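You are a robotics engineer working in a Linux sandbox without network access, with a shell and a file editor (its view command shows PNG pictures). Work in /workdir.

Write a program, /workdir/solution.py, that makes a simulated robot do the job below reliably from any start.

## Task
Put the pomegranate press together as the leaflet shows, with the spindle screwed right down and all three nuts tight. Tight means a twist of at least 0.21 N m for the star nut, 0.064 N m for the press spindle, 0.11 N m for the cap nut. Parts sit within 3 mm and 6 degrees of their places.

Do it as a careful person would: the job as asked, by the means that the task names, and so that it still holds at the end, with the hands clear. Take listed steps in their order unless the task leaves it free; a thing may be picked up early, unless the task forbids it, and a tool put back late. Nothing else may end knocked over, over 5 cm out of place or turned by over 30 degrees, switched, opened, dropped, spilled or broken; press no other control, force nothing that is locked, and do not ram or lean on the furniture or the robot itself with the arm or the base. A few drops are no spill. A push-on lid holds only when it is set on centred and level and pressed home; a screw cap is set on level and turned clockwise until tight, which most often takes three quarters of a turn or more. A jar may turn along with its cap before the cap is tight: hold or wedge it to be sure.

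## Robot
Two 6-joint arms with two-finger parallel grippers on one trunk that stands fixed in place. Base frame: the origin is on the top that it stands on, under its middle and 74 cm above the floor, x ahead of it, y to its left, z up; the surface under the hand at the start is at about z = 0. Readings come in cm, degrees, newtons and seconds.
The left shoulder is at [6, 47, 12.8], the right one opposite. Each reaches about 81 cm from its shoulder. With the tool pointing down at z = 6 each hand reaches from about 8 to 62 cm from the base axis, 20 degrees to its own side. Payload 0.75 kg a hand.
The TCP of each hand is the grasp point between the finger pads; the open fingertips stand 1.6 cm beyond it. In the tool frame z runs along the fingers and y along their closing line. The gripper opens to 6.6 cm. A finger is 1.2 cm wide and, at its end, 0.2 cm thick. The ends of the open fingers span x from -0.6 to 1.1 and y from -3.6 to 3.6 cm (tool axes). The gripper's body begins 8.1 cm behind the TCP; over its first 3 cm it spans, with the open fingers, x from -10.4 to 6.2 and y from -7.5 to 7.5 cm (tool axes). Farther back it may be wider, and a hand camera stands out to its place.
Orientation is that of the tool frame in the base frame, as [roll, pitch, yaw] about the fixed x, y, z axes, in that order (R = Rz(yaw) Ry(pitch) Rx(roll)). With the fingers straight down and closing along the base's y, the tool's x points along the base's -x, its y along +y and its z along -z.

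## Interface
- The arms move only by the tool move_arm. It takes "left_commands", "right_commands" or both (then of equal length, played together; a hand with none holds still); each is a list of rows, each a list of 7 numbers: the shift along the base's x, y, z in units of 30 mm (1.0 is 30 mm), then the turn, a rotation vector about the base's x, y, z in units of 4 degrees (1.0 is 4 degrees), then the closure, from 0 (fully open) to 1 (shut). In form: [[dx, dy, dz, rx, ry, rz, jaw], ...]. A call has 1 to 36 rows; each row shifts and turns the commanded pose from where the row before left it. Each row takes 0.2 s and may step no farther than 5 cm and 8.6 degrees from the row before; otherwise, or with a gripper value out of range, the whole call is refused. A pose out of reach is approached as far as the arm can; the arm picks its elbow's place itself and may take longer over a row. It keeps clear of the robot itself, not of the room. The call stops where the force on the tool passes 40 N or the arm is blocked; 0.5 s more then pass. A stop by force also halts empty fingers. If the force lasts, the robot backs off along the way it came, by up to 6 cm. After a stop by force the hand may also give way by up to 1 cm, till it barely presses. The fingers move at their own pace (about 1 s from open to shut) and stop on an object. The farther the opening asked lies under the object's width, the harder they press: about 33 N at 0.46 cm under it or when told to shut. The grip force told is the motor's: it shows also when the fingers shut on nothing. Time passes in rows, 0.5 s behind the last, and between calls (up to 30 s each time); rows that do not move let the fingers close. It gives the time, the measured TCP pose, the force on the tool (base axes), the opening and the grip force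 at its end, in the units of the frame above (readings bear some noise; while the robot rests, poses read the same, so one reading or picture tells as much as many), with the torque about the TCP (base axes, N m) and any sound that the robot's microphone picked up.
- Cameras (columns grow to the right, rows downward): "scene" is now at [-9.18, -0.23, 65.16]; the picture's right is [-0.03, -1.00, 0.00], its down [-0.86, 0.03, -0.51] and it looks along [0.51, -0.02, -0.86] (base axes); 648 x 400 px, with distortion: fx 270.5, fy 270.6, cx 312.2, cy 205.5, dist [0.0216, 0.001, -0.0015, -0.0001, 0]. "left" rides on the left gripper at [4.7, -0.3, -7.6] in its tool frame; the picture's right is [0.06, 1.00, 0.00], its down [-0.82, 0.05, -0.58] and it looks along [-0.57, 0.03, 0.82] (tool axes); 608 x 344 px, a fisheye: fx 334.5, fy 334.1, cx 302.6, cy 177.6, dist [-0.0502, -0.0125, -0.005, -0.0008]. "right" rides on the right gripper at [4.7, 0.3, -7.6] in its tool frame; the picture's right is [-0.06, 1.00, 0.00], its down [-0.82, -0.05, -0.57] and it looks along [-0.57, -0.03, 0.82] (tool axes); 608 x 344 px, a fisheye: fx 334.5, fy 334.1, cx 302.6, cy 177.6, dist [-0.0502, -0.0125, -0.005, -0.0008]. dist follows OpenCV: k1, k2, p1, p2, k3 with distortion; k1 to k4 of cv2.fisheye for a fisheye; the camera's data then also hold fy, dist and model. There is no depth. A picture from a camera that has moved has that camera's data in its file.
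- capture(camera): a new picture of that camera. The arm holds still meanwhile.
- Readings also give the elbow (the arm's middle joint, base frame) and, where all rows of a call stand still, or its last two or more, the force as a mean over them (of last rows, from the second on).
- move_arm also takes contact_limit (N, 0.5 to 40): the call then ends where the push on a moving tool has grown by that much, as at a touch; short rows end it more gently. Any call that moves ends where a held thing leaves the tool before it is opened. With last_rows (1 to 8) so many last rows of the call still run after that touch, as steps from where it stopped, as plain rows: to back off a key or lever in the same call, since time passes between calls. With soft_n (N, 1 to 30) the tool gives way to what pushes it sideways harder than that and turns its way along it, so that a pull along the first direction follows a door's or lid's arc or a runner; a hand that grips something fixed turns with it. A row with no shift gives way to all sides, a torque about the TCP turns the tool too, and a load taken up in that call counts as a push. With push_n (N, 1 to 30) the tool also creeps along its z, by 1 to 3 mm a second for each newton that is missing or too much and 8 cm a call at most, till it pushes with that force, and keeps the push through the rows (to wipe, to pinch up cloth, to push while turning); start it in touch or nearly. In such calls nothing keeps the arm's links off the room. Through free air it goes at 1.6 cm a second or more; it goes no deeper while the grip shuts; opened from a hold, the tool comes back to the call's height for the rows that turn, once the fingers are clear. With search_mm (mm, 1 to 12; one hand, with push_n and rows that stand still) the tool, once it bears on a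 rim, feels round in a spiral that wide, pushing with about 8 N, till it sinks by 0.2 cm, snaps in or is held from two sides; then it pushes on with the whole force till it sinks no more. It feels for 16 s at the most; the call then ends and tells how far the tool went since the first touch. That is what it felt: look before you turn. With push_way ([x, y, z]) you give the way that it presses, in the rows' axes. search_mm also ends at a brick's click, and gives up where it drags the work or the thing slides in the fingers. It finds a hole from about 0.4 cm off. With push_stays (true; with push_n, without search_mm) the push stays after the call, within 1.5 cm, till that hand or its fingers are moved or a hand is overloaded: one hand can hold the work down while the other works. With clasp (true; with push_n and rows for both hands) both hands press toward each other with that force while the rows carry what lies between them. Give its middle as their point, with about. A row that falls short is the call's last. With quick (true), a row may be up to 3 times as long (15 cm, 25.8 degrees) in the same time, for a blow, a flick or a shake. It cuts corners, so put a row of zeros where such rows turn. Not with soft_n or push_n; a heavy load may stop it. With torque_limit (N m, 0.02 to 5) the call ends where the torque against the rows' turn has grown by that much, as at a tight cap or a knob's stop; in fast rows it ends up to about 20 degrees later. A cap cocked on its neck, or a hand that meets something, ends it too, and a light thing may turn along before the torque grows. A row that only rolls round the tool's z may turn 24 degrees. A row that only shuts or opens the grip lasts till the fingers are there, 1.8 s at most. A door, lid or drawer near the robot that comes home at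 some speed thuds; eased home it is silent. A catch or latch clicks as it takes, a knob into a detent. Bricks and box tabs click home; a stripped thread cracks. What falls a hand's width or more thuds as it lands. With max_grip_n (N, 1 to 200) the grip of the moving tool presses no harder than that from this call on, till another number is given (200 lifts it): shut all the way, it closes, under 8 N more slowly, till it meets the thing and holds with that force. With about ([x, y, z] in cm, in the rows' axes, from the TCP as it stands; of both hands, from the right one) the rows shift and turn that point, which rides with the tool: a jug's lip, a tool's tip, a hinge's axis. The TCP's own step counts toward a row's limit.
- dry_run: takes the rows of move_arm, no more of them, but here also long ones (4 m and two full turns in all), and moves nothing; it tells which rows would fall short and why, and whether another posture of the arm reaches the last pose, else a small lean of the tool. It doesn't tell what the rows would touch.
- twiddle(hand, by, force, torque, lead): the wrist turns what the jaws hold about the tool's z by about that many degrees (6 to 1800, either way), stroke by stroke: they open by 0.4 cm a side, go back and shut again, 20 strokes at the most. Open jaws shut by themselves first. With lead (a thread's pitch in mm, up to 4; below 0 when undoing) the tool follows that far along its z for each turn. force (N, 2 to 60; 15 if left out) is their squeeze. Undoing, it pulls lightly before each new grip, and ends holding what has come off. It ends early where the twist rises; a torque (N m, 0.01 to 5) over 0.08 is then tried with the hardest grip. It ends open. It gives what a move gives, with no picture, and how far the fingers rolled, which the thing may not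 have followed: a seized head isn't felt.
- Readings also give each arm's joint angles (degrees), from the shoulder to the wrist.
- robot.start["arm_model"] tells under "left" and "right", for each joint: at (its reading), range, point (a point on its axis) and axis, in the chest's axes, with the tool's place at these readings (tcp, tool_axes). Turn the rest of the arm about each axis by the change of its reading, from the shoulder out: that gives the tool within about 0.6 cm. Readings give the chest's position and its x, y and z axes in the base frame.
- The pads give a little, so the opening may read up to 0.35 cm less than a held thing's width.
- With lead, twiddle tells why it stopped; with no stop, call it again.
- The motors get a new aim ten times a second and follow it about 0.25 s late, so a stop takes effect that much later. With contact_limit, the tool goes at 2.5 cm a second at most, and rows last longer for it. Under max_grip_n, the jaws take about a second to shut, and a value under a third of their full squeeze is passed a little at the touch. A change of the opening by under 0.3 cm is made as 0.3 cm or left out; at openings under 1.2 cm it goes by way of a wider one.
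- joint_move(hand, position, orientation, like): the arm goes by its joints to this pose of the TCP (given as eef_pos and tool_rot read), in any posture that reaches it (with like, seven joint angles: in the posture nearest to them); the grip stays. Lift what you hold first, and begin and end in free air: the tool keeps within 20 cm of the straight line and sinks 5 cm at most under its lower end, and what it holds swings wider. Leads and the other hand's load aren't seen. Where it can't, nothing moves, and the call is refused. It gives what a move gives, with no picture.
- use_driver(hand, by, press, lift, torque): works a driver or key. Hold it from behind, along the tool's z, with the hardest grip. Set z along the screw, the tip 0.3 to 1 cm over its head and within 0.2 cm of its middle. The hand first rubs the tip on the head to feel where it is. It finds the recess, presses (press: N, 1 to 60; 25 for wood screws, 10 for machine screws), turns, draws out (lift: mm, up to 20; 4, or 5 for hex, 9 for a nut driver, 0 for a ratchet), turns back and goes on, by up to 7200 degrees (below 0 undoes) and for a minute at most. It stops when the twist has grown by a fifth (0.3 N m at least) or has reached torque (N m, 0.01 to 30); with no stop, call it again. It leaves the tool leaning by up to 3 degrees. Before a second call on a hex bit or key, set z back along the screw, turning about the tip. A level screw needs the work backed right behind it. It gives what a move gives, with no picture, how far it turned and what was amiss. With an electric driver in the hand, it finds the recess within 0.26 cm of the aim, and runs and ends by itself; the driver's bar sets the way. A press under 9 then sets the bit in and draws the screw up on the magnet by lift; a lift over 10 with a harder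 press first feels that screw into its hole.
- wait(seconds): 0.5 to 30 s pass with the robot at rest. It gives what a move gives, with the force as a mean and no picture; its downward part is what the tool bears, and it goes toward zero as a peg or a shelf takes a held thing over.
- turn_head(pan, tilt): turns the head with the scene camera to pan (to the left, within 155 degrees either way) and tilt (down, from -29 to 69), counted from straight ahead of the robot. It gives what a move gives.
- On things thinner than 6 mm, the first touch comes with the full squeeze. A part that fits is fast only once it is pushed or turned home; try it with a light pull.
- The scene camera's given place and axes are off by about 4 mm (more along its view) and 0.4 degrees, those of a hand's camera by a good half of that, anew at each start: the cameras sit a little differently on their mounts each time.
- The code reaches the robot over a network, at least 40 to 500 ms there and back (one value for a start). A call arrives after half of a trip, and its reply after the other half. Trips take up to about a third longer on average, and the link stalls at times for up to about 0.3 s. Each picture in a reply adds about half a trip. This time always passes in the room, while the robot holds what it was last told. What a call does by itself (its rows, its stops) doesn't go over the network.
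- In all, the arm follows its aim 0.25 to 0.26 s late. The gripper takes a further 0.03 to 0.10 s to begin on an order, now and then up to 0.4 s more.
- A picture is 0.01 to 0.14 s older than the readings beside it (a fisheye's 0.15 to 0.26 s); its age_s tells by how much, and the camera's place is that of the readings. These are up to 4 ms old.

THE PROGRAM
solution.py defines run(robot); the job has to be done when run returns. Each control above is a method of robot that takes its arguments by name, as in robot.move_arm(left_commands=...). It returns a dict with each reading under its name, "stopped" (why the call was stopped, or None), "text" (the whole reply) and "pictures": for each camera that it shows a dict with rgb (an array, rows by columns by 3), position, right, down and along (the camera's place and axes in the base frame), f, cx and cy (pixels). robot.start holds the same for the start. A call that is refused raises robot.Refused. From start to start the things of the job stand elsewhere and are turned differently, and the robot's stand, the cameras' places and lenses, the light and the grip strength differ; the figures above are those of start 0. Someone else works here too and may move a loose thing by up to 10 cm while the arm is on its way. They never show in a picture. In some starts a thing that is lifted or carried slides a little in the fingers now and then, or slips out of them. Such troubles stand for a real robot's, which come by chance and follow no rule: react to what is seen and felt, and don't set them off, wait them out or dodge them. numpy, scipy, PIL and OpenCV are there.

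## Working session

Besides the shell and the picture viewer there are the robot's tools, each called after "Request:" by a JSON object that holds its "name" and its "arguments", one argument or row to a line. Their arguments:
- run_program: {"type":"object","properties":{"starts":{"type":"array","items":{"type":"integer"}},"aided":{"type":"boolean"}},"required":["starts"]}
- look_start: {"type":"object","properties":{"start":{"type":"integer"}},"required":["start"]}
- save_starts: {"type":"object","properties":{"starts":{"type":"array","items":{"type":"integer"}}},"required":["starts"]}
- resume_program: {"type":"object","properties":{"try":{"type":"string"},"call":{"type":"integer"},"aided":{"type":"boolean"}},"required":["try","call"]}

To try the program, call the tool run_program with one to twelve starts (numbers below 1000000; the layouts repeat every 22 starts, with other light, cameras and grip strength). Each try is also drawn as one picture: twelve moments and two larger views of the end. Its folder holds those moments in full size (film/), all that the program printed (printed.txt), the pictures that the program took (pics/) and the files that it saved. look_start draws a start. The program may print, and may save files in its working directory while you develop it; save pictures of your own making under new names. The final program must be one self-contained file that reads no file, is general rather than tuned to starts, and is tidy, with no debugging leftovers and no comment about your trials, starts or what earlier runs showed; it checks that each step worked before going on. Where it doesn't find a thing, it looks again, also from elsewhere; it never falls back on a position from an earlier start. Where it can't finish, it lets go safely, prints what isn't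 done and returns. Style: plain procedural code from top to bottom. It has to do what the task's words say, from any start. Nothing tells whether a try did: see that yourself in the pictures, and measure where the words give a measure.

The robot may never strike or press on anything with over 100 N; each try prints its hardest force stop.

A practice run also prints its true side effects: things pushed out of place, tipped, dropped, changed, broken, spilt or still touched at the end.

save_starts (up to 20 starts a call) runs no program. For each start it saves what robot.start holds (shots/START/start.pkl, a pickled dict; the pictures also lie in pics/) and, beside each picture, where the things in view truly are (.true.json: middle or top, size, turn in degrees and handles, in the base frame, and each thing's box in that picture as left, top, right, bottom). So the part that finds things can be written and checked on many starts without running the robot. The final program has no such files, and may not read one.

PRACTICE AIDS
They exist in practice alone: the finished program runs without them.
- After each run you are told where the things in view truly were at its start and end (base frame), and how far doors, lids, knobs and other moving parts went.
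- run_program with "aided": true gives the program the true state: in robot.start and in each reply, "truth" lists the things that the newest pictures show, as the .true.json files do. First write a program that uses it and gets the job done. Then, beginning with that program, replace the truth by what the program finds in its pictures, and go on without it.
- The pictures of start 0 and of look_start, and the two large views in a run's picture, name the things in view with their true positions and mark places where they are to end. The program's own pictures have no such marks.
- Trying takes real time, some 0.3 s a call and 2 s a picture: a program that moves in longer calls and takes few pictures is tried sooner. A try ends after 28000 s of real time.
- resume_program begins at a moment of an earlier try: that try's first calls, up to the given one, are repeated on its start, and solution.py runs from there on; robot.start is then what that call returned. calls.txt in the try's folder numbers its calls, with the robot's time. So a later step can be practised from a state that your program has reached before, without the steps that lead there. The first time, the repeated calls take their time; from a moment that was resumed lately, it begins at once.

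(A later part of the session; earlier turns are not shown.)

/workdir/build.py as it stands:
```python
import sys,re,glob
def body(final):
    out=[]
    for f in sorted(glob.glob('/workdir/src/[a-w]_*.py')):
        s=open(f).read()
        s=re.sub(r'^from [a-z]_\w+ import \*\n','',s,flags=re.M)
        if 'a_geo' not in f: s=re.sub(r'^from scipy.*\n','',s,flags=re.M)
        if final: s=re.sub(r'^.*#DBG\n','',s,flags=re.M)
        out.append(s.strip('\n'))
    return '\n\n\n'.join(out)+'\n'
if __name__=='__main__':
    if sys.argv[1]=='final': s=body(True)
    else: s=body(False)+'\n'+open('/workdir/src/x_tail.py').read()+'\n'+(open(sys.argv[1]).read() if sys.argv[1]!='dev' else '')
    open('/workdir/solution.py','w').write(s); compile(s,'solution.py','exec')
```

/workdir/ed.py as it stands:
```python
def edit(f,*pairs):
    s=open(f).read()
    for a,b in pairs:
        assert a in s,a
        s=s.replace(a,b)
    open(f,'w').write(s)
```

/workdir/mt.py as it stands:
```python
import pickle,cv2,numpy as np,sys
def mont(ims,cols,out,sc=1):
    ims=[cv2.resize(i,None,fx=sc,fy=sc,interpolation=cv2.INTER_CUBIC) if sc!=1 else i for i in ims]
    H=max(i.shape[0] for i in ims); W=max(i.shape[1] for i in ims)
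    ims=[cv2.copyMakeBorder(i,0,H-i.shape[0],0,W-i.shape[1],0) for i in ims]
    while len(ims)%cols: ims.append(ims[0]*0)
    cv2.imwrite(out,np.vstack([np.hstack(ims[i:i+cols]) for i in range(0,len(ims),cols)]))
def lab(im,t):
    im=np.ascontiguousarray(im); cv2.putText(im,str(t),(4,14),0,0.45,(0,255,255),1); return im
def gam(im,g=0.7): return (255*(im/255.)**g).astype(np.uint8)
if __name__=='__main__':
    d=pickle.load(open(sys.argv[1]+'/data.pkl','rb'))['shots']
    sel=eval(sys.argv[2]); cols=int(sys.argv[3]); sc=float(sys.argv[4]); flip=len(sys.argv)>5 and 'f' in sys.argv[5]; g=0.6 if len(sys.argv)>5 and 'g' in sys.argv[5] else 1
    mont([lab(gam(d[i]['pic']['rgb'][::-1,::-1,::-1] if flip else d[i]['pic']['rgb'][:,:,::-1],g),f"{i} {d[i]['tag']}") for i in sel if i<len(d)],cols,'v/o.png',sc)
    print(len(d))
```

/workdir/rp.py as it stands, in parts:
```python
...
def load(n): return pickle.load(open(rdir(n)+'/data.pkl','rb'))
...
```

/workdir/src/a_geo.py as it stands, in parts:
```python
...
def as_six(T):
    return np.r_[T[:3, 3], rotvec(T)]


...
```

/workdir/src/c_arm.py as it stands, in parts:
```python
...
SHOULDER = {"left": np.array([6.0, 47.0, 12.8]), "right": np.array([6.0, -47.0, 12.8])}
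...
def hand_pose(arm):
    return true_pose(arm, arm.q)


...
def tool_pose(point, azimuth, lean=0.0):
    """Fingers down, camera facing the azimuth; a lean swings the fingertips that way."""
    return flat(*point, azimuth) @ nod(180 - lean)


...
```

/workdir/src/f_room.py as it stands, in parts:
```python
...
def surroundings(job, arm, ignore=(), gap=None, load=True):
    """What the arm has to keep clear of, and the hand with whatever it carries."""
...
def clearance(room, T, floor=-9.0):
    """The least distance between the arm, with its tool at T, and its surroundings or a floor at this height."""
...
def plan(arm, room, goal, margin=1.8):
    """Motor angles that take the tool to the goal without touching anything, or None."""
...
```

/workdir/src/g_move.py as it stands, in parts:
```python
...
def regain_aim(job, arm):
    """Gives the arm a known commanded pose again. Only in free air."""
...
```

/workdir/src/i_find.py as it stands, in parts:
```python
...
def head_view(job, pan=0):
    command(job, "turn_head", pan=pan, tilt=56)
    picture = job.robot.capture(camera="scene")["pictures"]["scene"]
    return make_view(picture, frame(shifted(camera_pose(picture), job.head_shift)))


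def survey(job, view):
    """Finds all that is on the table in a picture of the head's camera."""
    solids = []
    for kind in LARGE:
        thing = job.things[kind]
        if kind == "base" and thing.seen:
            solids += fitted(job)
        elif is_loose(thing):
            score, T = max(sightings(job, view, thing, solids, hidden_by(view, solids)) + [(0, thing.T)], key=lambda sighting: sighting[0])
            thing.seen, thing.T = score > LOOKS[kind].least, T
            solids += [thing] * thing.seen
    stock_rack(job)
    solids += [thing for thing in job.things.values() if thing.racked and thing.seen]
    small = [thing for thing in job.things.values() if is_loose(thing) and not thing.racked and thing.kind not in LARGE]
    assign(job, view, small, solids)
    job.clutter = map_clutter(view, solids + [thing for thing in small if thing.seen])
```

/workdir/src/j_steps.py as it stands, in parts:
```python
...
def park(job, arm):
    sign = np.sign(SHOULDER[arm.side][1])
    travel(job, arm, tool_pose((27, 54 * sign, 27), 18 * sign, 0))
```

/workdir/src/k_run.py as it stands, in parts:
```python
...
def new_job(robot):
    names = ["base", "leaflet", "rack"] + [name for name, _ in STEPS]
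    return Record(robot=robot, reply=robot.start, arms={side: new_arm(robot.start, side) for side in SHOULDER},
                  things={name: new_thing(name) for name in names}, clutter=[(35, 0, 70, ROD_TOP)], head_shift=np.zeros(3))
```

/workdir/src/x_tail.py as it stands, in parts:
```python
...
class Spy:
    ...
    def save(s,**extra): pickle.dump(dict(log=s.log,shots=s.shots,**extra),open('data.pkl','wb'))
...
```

```bash
cd /workdir && cat src/x_tail.py e3.py; cat rp.py fm.py tr.py ed.py
```

```text
import pickle, numpy as np
np.set_printoptions(precision=2,suppress=True,linewidth=200)
NAMES={'press base':'base','juice cup':'cup','seed catcher':'catcher','juice pan':'pan','drain disc':'disc','press basket':'basket','press plunger':'plunger','spacer tube':'tube','crossbar':'bar','washer':'washer','star nut':'star','press spindle':'spindle','hand grip':'grip','cap nut':'cap'}
def truth_pose(o):
    k=NAMES[o['name']]; c=np.array(o['centre']); T=flat(*c,o['yaw'])@pose(R=rot((o['tilt'],0,0)))
    return T@pose((0,{'base':3.4,'pan':1.58}.get(k,0),-o['size'][2]/2))
def truth_things(truth):
    out={}
    for o in truth:
        if o['name'] in NAMES:
            k=NAMES[o['name']]; n=k
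            if k in('tube','washer','star'): n=k+(' 2' if k+' 1' in out else ' 1')
            out[n]=truth_pose(o)
    return out
class Spy:
    "records calls and pictures"
    def __init__(s,robot,verbose=False): s.r=robot; s.start=robot.start; s.Refused=robot.Refused; s.log=[]; s.shots=[]; s.last=robot.start; s.verbose=verbose; s.tag=''; s.truth=robot.start.get('truth')
    def __getattr__(s,name):
        def call(**kw):
            r=getattr(s.r,name)(**kw)
            if 'time' in r and 'left_eef_pos' in r: s.last=r
            for c,p in (r.get('pictures') or {}).items():
                s.truth=r.get('truth')
                s.shots.append(dict(tag=s.tag,cam=c,pic=p,truth=r.get('truth'),call=len(s.log)+1,state={k:v for k,v in s.last.items() if k not in('pictures','text','truth')}))
            s.log.append((name,kw,{k:v for k,v in r.items() if k not in('pictures',)}))
            if r.get('stopped') or (s.verbose and name not in('capture','move_arm')): print(len(s.log),name,'STOP',r.get('stopped'),'|',r['text'][:300] if name!='move_arm' else '')
            return r
        return call
    def save(s,**extra): pickle.dump(dict(log=s.log,shots=s.shots,**extra),open('data.pkl','wb'))
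def dev_job(robot):
    job=Record(robot=robot,reply=robot.start,arms={h:new_arm(robot.start,h) for h in('left','right')},things={},clutter=[],leaflet=(48.,-32.,22.))
    for n,T in truth_things(robot.start['truth']).items():
        t=frame(T,shape=SHAPES[n.split()[0]]); t.seen=True; t.name=n; t.kind=n.split()[0]; job.things[n]=t
    add_rack(job)
    return job

def cloud(job,h):
    "true minus believed for things in the last picture"
    return truth_things(job.robot.truth)
def dump(job,name):
    r=job.robot; job.robot=None; rep=job.reply; job.reply={k:v for k,v in rep.items() if k!='pictures'}
    pickle.dump(job,open(f'state_{name}.pkl','wb')); job.robot=r; job.reply=rep; print(f'== {name} call {len(r.log)} t={rep.get("time")}')
def restore(robot,run,name):
    job=pickle.load(open(f'/workdir/runs/{run}/state_{name}.pkl','rb')); job.robot=robot
    for t in job.things.values(): t.shape=SHAPES[t.name.split()[0]]
    return job

import os
_search=search; SEEN=[]
def draw(view,bodies,solids,tag):
    im=cv2.resize((255*(view.rgb[:,:,::-1]/255.)**.75).astype(np.uint8),None,fx=1.5,fy=1.5,interpolation=cv2.INTER_CUBIC) if not hasattr(view,'im') else view.im
    for b in bodies:
        e=visible_edges(view,b,list(bodies)+list(solids))
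        if not len(e.index): continue
        find_edges(e,2); w=edge_errors(e,1.0)[2]
        for p,ww in zip(e.pixels,w): cv2.circle(im,tuple(np.round(((p+.5)*1.5-.5)*16).astype(int)),16,(0,255,0) if ww>.15 else (255,0,255),-1,cv2.LINE_AA,4)
    if not hasattr(view,'im'): view.no=len(SEEN); SEEN.append(tag); view.tag=''
    view.im=im; view.tag+=tag+' '; o=im[::-1,::-1].copy(); cv2.putText(o,f'{view.no} {view.tag}',(4,16),0,.6,(0,255,255),1)
    os.makedirs('fits',exist_ok=True); cv2.imwrite(f'fits/{view.no:03d}.jpg',o,[1,88])
def search(view,body,bodies,solids,*a,**k):
    m=_search(view,body,bodies,solids,*a,**k); draw(view,bodies,solids,f"{getattr(bodies[0],'name','')} {m:.2f}"); return m
def report(job,names=None):
    job.robot.capture(camera='scene'); tr=job.robot.truth; T=truth_things(tr)
    for n,P in T.items():
        if n!='base' and norm((inv(T['base'])@P)[:2,3])<11: print('   true',n,(inv(T['base'])@P)[:3,3],round(tilt_of(P)),round(yaw_of(inv(T['base'])@P)),end=';')
    print(' base',as_six(T['base'])[[0,1,5]])

def debug_truth(job,arm):
    T=truth_things(job.robot.truth or []); th=arm.load; b=job.things['base']; est=inv(b.T)@world(th)
    c=[P for n,P in T.items() if n.split()[0]==th.kind]
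    if c and 'base' in T:
        P=min((inv(T['base'])@P for P in c),key=lambda P:norm(P[:3,3]-est[:3,3])); mid=(0,0,th.shape.corners[:,2].max()/2)
        print('  est-true (mid)',apply(est,mid)-apply(P,mid),'tilt',round(tilt_of(est),1),round(tilt_of(P),1),'yaw',round(yaw_of(est)-yaw_of(P),1))

def add_rack(job):
    a,b=[job.things[f'tube {i}'].T for i in (1,2)]
    yaw=yaw_of(a); d=a[:3,0]
    if (b-a)[:3,3]@d<0: a,b=b,a
    R=flat(*a[:2,3],0,yaw)@pose((10.5,0,0))
    def add(n,T): t=frame(T,shape=SHAPES[n.split()[0]]); t.seen=True; t.name=n; t.kind=n.split()[0]; job.things[n]=t
    add('rack',R)
    for i,x in enumerate(RIDGES): add(f'washer {i+1}',R@pose((x,0,1.57)))
def say(job,tag):
    R=job.arms['right']; r=job.reply
    print('   ',tag,'z',round(hand_pose(R)[2,3],2),'q6',round(R.q[5]),'gap',R.gap,'F',r['right_force'],'M',r['right_ft_torque'],r['stopped'],'|',' '.join(l for l in r['text'].split('\n') if not l.startswith(('time','left_','right_','chest','head')))[:400])
def truly(job,kind):
    job.robot.capture(camera='right'); T=truth_things(job.robot.truth); 
    print('    true',[(n,P[:3,3]-job.things['base'].T[:3,3],round(tilt_of(P),1),round(yaw_of(P))) for n,P in T.items() if n.split()[0]==kind and P[2,3]>10])
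def screw(job,R,seat,lead,torque):
    thing=R.load; spec=PARTS[thing.kind]; depth=spec.entry-seat[2]
    ch=[(s-abs(motor_angles(R,T)[5]+120)/60,T) for s,T in seat_choices(job,R,thing,inv(in_hand(R)),seat) if s>0]
    travel(job,R,raised(best_of(ch)[1],depth+HOVER))
    T=line_up(job,R,seat)
    wiggle(job,R,T,(depth+.3,depth-.6),.12); say(job,'wiggled %.2f'%(height_over(R,T)-depth))
    wiggle(job,R,T,(depth-.8,depth-1.0),.2); say(job,'wiggled %.2f'%(height_over(R,T)-depth)); truly(job,thing.kind)
    for k in range(2):
        send(job,R,[R.aim@spin(8*i) for i in range(1,16)]); say(job,'turned %.2f'%(height_over(R,T)-depth)); truly(job,thing.kind)
    relax(job,R); let_go(job,R,seat)
    send(job,R,[R.aim@spin(-8*i) for i in range(1,20)]); truly(job,thing.kind)
    for k in range(5):
        command(job,'twiddle',hand='right',by=720 if k<2 else 1800,force=15,torque=torque,lead=lead); lose_aim(R); say(job,'twiddle'); txt=job.reply['text']; truly(job,thing.kind)
        if job.reply['stopped'] or 'twist' in txt: break
    set_gap(job,R,spec.opening); rise(job,R,4)

for k in ('tube','bar','washer','star','spindle','grip','cap'):
    PARTS[k].seats=[(x,y,z-.42) for x,y,z in PARTS[k].seats]
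    if PARTS[k].entry!=ROD_TOP: PARTS[k].entry-=.42
def run(robot):
    robot=Spy(robot); job=restore(robot,'016_start17','bar'); R=job.arms['right']; L=job.arms['left']
    for n in ('tube 1','tube 2','bar'): job.things[n].T[2,3]-=.42
    try:
        for n,k in (('washer 1',0),('washer 2',1),('star 1',0),('star 2',1),('spindle',0)):
            thing=job.things[n]; seat=PARTS[thing.kind].seats[k]; robot.tag=n
            score,T=choose_grasp(job,R,thing,seat); print(n,score)
            if score<0: break
            take(job,R,thing,T)
            if thing.kind in('star','spindle'): screw(job,R,seat,1.25 if thing.kind=='star' else 3,.25 if thing.kind=='star' else .08)
            else: put_on(job,R,seat)
            dump(job,n)
        report(job)
    finally: robot.save()
import sys,pickle,glob
sys.argv=sys.argv
exec(open('/workdir/build.py').read().split("if __name__")[0])
exec(body(False)); exec(open('/workdir/src/x_tail.py').read())
def rdir(n): return glob.glob(f'/workdir/runs/{n:03d}_*' if isinstance(n,int) else f'/workdir/runs/{n[0]:03d}_start{n[1]}')[0]
def load(n): return pickle.load(open(rdir(n)+'/data.pkl','rb'))
def state(n,name):
    job=pickle.load(open(rdir(n)+f'/state_{name}.pkl','rb'))
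    for t in job.things.values(): t.shape=SHAPES[t.name.split()[0]]; t.kind=t.name.split()[0]
    return job
from mt import mont
def shot_view(s,arm):
    "view from a recorded hand picture with the arm's calibration"
    p=s['pic']; q=inverse(arm.side,camera_pose(p)@inv(arm.told_mount))
    hand=frame(true_pose(arm,q)); v=make_view(p,frame(arm.mount,parent=hand)); v.hand=hand; v.q=q
    v.mask=finger_mask(v.lens,arm.mount,s['state'][arm.side+'_finger_gap']); return v
def over(view,bodies,solids=(),sc=1.5,crop=False,tag=''):
    im=cv2.resize((255*(view.rgb[:,:,::-1]/255.)**.75).astype(np.uint8),None,fx=sc,fy=sc,interpolation=cv2.INTER_CUBIC); P=[]
    for b in bodies:
        e=visible_edges(view,b,list(bodies)+list(solids))
        if not len(e.index): continue
        find_edges(e,2); w=edge_errors(e,1.0)[2]; P.append((e.pixels+.5)*sc-.5)
        for p,ww in zip(P[-1],w): cv2.circle(im,tuple(np.round(p*16).astype(int)),16,(0,255,0) if ww>.15 else (255,0,255),-1,cv2.LINE_AA,4)
    if crop and P:
        P=np.vstack(P); a=np.maximum(P.min(0)-25,0).astype(int); b=(P.max(0)+25).astype(int); im=im[a[1]:b[1],a[0]:b[0]]
    im=im[::-1,::-1].copy() if view.lens.fisheye else im
    cv2.putText(im,str(tag),(4,16),0,.6,(0,255,255),1); return im
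def dimfit(sights,P,Sg,reaches=(4,3,2,2,1.5)):
    "bodies with .make(P) are rebuilt; frames with sigma are free"
    keys=list(Sg); P0=dict(P); free=[]
    for view,bodies,_ in sights:
        for f in chain(view.camera)+[g for b in bodies for g in chain(b)]:
            if f.sigma.any() and not any(f is g for g in free): free.append(f)
    allb={id(b):b for _,bs,os_ in sights for b in bs+os_ if hasattr(b,'make')}
    sigma=np.r_[np.maximum(np.concatenate([f.sigma for f in free]),1e-5),[Sg[k] for k in keys]]
    for reach in reaches:
      for tol in reach*np.array([.6,.4]):
        made={}
        for b in allb.values():
            if b.make not in made: made[b.make]=[b.make(P)]+[b.make({**P,k:P[k]+.01}) for k in keys]
            b.shape=made[b.make][0]
        H=np.diag(sigma**-2.); pull=H@np.r_[np.concatenate([as_six(inv(f.prior)@f.T) for f in free]),[P[k]-P0[k] for k in keys]]
        for view,bodies,others in sights:
            for b in bodies:
                e=visible_edges(view,b,bodies+others)
                if not len(e.index): continue
                find_edges(e,reach); placed,err,w,g=edge_errors(e,tol); J=edge_jacobian(e,placed,g,free); K=np.zeros((len(err),len(keys)))
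                if hasattr(b,'make'):
                    T=world(b); eye=apply(inv(T),world(view.camera)[:3,3])
                    for j,sh in enumerate(made[b.make][1:]): K[:,j]=(((edges_seen_from(sh,eye)[0][e.index]-e.points)@T[:3,:3].T)*g).sum(1)/.01
                J=np.c_[J,K]; W=J.T*w/tol**2; H+=W@J; pull+=W@err
        st=np.linalg.solve(H,-pull)
        for i,f in enumerate(free): f.T=f.T@from_six(st[6*i:6*i+6])
        for j,k in enumerate(keys): P[k]+=st[6*len(free)+j]
    sd=np.sqrt(np.diag(np.linalg.inv(H)))[6*len(free):]
    print({k:f'{P[k]:.3f}~{s:.3f}' for k,s in zip(keys,sd)})
plain_search=_search
import sys,cv2,glob
from mt import mont
a=sys.argv[1].split(',');run=glob.glob(f'runs/{int(a[0]):03d}_start'+(a[1] if len(a)>1 else '*'))[0]; sel=eval(sys.argv[2]); cols=int(sys.argv[3]) if len(sys.argv)>3 else 2; sc=float(sys.argv[4]) if len(sys.argv)>4 else .75
ims=[cv2.imread(f'{run}/fits/{i:03d}.jpg') for i in sel]; ims=[i for i in ims if i is not None]
mont([cv2.resize(i,None,fx=sc,fy=sc,interpolation=cv2.INTER_AREA) for i in ims],cols,'v/o.png')
import json,sys
def things(s):
    t={}
    for c in ('scene','left','right'):
        for o in json.load(open(f'shots/{s}/pics/000_{c}.true.json'))['things']:
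            t[(o['name'],tuple(o['centre']))]=o
    return list(t.values())
if __name__=='__main__':
  for n in ['press spindle','press base']:
    print(n)
    for s in range(40):
        for o in things(s):
            if o['name']==n: print(s,o['centre'],o['yaw'],o['tilt'],o['foot_top_z'],end=' | ')
        if s%2: print()
def edit(f,*pairs):
    s=open(f).read()
    for a,b in pairs:
        assert a in s,a
        s=s.replace(a,b)
    open(f,'w').write(s)
```

View /workdir/start0/pics/000_scene.png

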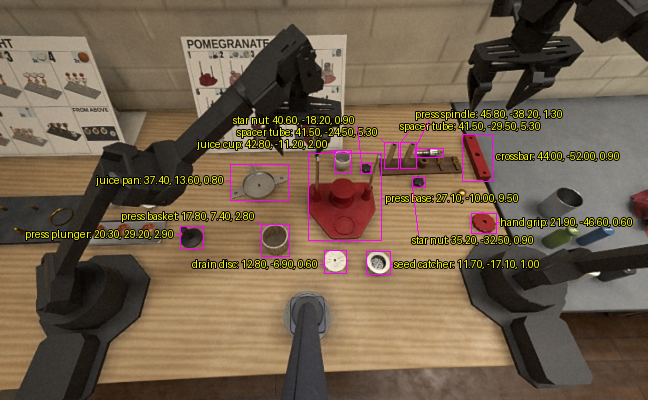

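```bash
cd /workdir && python - <<'E'
from ed import edit
edit('src/i_find.py',("solids += [thing] * thing.seen","solids += [thing] if thing.seen else []"))
E
(python t4.py 'range(0,11)' > v/t4a.txt 2>&1 & python t4.py 'range(11,22)' > v/t4b.txt 2>&1; wait); cat v/t4a.txt v/t4b.txt; head -c 2500 v/truth.txt
```

```text
0 shift [-0.73 -0.38] err [0.48 0.6 ] [[50, 9, 0]] 408 {'spindle': np.float64(0.18)}
1 shift [0.87 0.67] err [0.22 0.33] [[47, 5, 2], 'cup unseen'] 458 {'spindle': np.float64(0.13)}
2 shift [-0.28 -0.15] err [0.21 0.44] [[49, -6, 4], 'cup unseen', 'catcher 21.7 at [ 23. -54.]'] 491 {'spindle': np.float64(0.21), 'cup': np.float64(0.22), 'cap': np.float64(0.27)}
3 shift [-0.07  0.48] err [0.22 0.35] [[55, 5, 2]] 287 {'spindle': np.float64(0.15), 'cap': np.float64(0.26)}
4 shift [-0.3  -0.09] err [0.24 0.29] [[55, -1, -3], 'cup unseen'] 196 {'cup': np.float64(0.22)}
5 shift [-0.97 -0.04] err [0.29 0.42] [[54, 4, -1]] 226 {}
6 shift [-0.42 -1.04] err [0.26 0.38] [[50, -4, 0], 'spindle unseen'] 288 {}
7 shift [-0.27  0.37] err [0.12 0.25] [[54, 4, -3]] 466 {'spindle': np.float64(0.26)}
8 shift [0.74 0.18] err [0.14 0.25] [[48, 13, 0], 'basket unseen'] 472 {'spindle': np.float64(0.17)}
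9 shift [ 0.14 -0.61] err [0.19 0.35] [[49, 9, 0], 'spindle unseen', 'cap unseen'] 224 {}
10 shift [ 0.06 -0.03] err [0.3  0.33] [[54, 5, -1], 'cup unseen'] 426 {'spindle': np.float64(0.25), 'cup': np.float64(0.2), 'cap': np.float64(0.21)}
90.09700584411621
11 shift [-0.69 -0.09] err [0.23 0.42] [[55, 4, 1]] 268 {'spindle': np.float64(0.15)}
12 shift [ 0.24 -0.  ] err [0.22 0.31] [[49, 10, -2]] 426 {}
13 shift [0.52 0.05] err [0.2  0.28] [[53, 16, -4]] 376 {}
14 shift [-0.66 -0.24] err [0.19 0.32] [[55, 9, -2]] 159 {}
15 shift [-0.64 -0.78] err [0.14 0.22] [[51, 10, 2]] 416 {'spindle': np.float64(0.22), 'grip': np.float64(0.21)}
16 shift [0.23 0.02] err [0.29 0.49] ['leaflet unseen'] 861 {'spindle': np.float64(0.17), 'cap': np.float64(0.24)}
17 shift [-0.03  0.  ] err [0.12 0.29] [[54, 5, 0]] 237 {'spindle': np.float64(0.22)}
18 shift [-0.4   0.45] err [0.27 0.36] [[55, 9, -1]] 282 {'spindle': np.float64(0.25)}
19 shift [-0.05 -0.3 ] err [0.18 0.29] [[49, 9, -2]] 421 {'spindle': np.float64(0.19)}
20 shift [0.63 0.17] err [0.12 0.31] ['base unseen', 'leaflet unseen'] 966 {'spindle': np.float64(0.14), 'cap': np.float64(0.22)}
21 shift [ 0.56 -1.09] err [0.11 0.3 ] [[48, 5, -5], 'catcher unseen'] 234 {'spindle': np.float64(0.22)}
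90.94287014007568
0 [-1.9, 59.1]
    crossbar [44.0, -52.0, 0.9] [16.4, 3.2, 1.8] -2.0 0 [0.0, 1.8]
    drain disc [12.8, -6.9, 0.6] [5.5, 5.5, 1.2] -10.0 0 [0.0, 1.2]
    hand grip [21.9, -46.6, 0.6] [5.7, 5.7, 1.2] -102.0 0 [0.0, 1.2]
    juice cup [42.8, -11.2, 2.0] [4.8, 4.8, 4.0] 121.0 0 [0.0, 4.0]
    juice pan [37.4, 13.6, 0.8] [16.4, 12.5, 1.6] 110.0 0 [0.0, 1.6]
    press base [27.1, -10.0, 9.5] [18.0, 17.2, 19.0] -90.0 0 [0.0, 19.0]
    press basket [17.8, 7.4, 2.8] [6.3, 6.1, 5.5] 115.0 0 [0.0, 5.5]
    press plunger [20.3, 29.2, 2.9] [5.4, 5.4, 5.8] 85.0 0 [0.0, 5.8]
    press spindle [45.8, -38.2, 1.3] [2.6, 2.6, 8.2] 1.0 90 [-0.3, 2.9]
    seed catcher [11.7, -17.1, 1.0] [5.4, 5.4, 2.0] 45.0 0 [0.0, 2.0]
    spacer tube [41.5, -29.5, 5.3] [1.6, 1.6, 9.1] -90.0 0 [0.8, 9.9]
    spacer tube [41.5, -24.5, 5.3] [1.6, 1.6, 9.1] -90.0 0 [0.8, 9.9]
    star nut [35.2, -32.5, 0.9] [3.1, 3.1, 1.8] 90.0 0 [0.0, 1.8]
    star nut [40.6, -18.2, 0.9] [3.1, 3.1, 1.8] 133.0 0 [0.0, 1.8]
    washer [41.5, -44.9, 1.7] [1.6, 1.6, 0.2] -90.0 0 [1.6, 1.8]
    washer [41.5, -40.3, 1.7] [1.6, 1.6, 0.2] -90.0 0 [1.6, 1.8]
1 [-5.3, 61.4]
    crossbar [29.5, -34.8, 0.9] [16.4, 3.2, 1.8] -84.0 0 [0.0, 1.8]
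    drain disc [15.7, 22.7, 0.6] [5.5, 5.5, 1.2] -62.0 0 [0.0, 1.2]
    hand grip [11.0, -20.4, 0.6] [5.7, 5.7, 1.2] 119.0 0 [0.0, 1.2]
    juice cup [8.8, -8.4, 2.0] [4.8, 4.8, 4.0] 61.0 0 [0.0, 4.0]
    juice pan [36.4, 10.0, 0.8] [16.4, 12.5, 1.6] 77.0 0 [0.0, 1.6]
    press base [33.1, -11.0, 9.5] [18.0, 17.2, 19.0] 97.0 0 [0.0, 19.0]
    press basket [23.3, 6.8, 2.8] [6.3, 6.1, 5.5] -89.0 0 [0.0, 5.5]
    press plunger [12.9, 3.0, 2.9] [5.4, 5.4, 5.8] -100.0 0 [0.0, 5.8]
    press spindle [50.5, -45.6, 1.4] [2.6, 2.6, 8.2] 2.0 92 [-0.1, 2.8]
    seed catcher [20.0, -30.6, 1.0] [5.4, 5.4, 2.0] 98.0 0 [0.0, 2.0]
    spacer tube [44.8, -27.4, 5.3] [1.6, 1.6, 9.1] -85.0 0 [0.8, 9.9]
    spacer tube [45.2, -32.4, 5.3] [1.6, 1.6, 9.1] -85.0 0 [0.8, 9.9]
    star nut [35.3, -33.5, 0.9] [3.1, 3.1, 1.8] 95.0 0 [0.0, 1.8]
    star nut [37.5, -27.2, 0.9] [3.1, 3.1, 1.8] 98.0 0 [0.0, 1.8]
    washer [46.1, -43.2, 1.7] [1.6, 1.6, 0.2] -85.0 0 [1.6, 1.8]
    washer [46.5, -47.8, 1.7] [1.6, 1.6, 0.2] -85.0 0 [1.6, 1.8]
2 [-33.8, 62.6]
    cap nut [24.8, -62.3, 0.9] [2.2, 2.2, 1.8] -118.0 0 [0.0, 1.9]
    crossbar [30.1, -51.3, 0.9] [16.4, 3.2, 1.8] -92.0 0 [0.0, 1.8]
    drain disc [20.9, -10.5, 0.6] [5.5, 5.5, 1.2] 21.0 0 [0.0, 1.2]
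    hand grip [4.1, -32.1, 0.6] [5.7, 5.7, 1.2] -118.0 0 [0.
```

```bash
cd /workdir && cat > e4.py <<'E'
def run(robot):
    robot=Spy(robot); job=new_job(robot)
    try:
        for arm in job.arms.values():
            print(arm.side, as_six(hand_pose(arm))[:3])
            regain_aim(job,arm)
        for arm in job.arms.values(): park(job,arm)
        for pan in (0,-30,20): head_view(job,pan)
        print(job.reply['time'])
    finally: robot.save()
E
python - <<'E'
from rp import *
for k in range(22):
    d=pickle.load(open(f'shots/{k}/start.pkl','rb')); job=new_job(Record(start=d)); out=[]
    for arm in job.arms.values():
        sign=np.sign(SHOULDER[arm.side][1]); g=tool_pose((27,54*sign,27),18*sign,0); room=surroundings(job,arm)
        p=plan(arm,room,g,3.5) or plan(arm,room,g,2.5)
        out.append((arm.side,hand_pose(arm)[:3,3].round(),round(clearance(room,hand_pose(arm)),1),p and len(p)))
        if p: arm.q=p[-1]
    print(k,out)
E
```

```text
0 [('left', array([29., -0., 22.]), 1.6, 31), ('right', array([ 32., -36.,  30.]), 10.0, 14)]
1 [('left', array([29.,  0., 22.]), 1.6, 33), ('right', array([ 25., -37.,  31.]), 10.0, 15)]
2 [('left', array([40., 47., 20.]), -0.2, 11), ('right', array([ 28., -31.,  31.]), 10.0, 19)]
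3 [('left', array([40., 47., 20.]), -0.3, 11), ('right', array([ 32., -27.,  31.]), 10.0, 19)]
4 [('left', array([40., 47., 20.]), -0.3, 11), ('right', array([ 27., -32.,  35.]), 10.0, 18)]
5 [('left', array([40., 47., 20.]), -0.3, 11), ('right', array([ 28., -42.,  33.]), 10.0, 11)]
6 [('left', array([40., 47., 21.]), -0.2, 11), ('right', array([ 33., -38.,  32.]), 10.0, 13)]
7 [('left', array([29.,  0., 22.]), 1.5, 32), ('right', array([ 27., -32.,  34.]), 10.0, 19)]
8 [('left', array([29., -0., 22.]), 1.5, 31), ('right', array([ 33., -31.,  29.]), 10.0, 17)]
9 [('left', array([40., 47., 25.]), 4.3, 8), ('right', array([ 31., -38.,  26.]), 4.8, 13)]
10 [('left', array([29.,  1., 22.]), 1.6, 30), ('right', array([ 31., -34.,  33.]), 10.0, 16)]
11 [('left', array([40., 47., 27.]), 10.0, 8), ('right', array([ 32., -27.,  28.]), 10.0, 19)]
12 [('left', array([29.,  1., 22.]), 1.7, 30), ('right', array([ 28., -31.,  35.]), 10.0, 19)]
13 [('left', array([35.,  5., 22.]), 1.6, 27), ('right', array([ 35., -30.,  28.]), 10.0, 17)]
14 [('left', array([39., 47., 20.]), -0.3, 11), ('right', array([ 26., -33.,  34.]), 10.0, 18)]
15 [('left', array([29.,  3., 26.]), 5.0, 28), ('right', array([ 40., -31.,  23.]), 1.9, 17)]
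16 [('left', array([29.,  2., 22.]), 1.5, 30), ('right', array([ 29., -31.,  30.]), 10.0, 19)]
17 [('left', array([40., 47., 25.]), 4.2, 8), ('right', array([ 37., -40.,  25.]), 4.7, 11)]
18 [('left', array([35.,  8., 23.]), 1.8, 27), ('right', array([ 30., -29.,  30.]), 10.0, 19)]
19 [('left', array([35.,  5., 22.]), 1.6, 28), ('right', array([ 29., -21.,  29.]), 10.0, 23)]
20 [('left', array([29.,  0., 22.]), 1.7, 32), ('right', array([ 31., -28.,  31.]), 10.0, 19)]
21 [('left', array([40., 47., 20.]), -0.3, 11), ('right', array([ 33., -35.,  31.]), 10.0, 15)]
```

```bash
cd /workdir && sed -i "/print(arm.side, as_six/d" e4.py && python build.py e4.py
```

```text
(no output)
```

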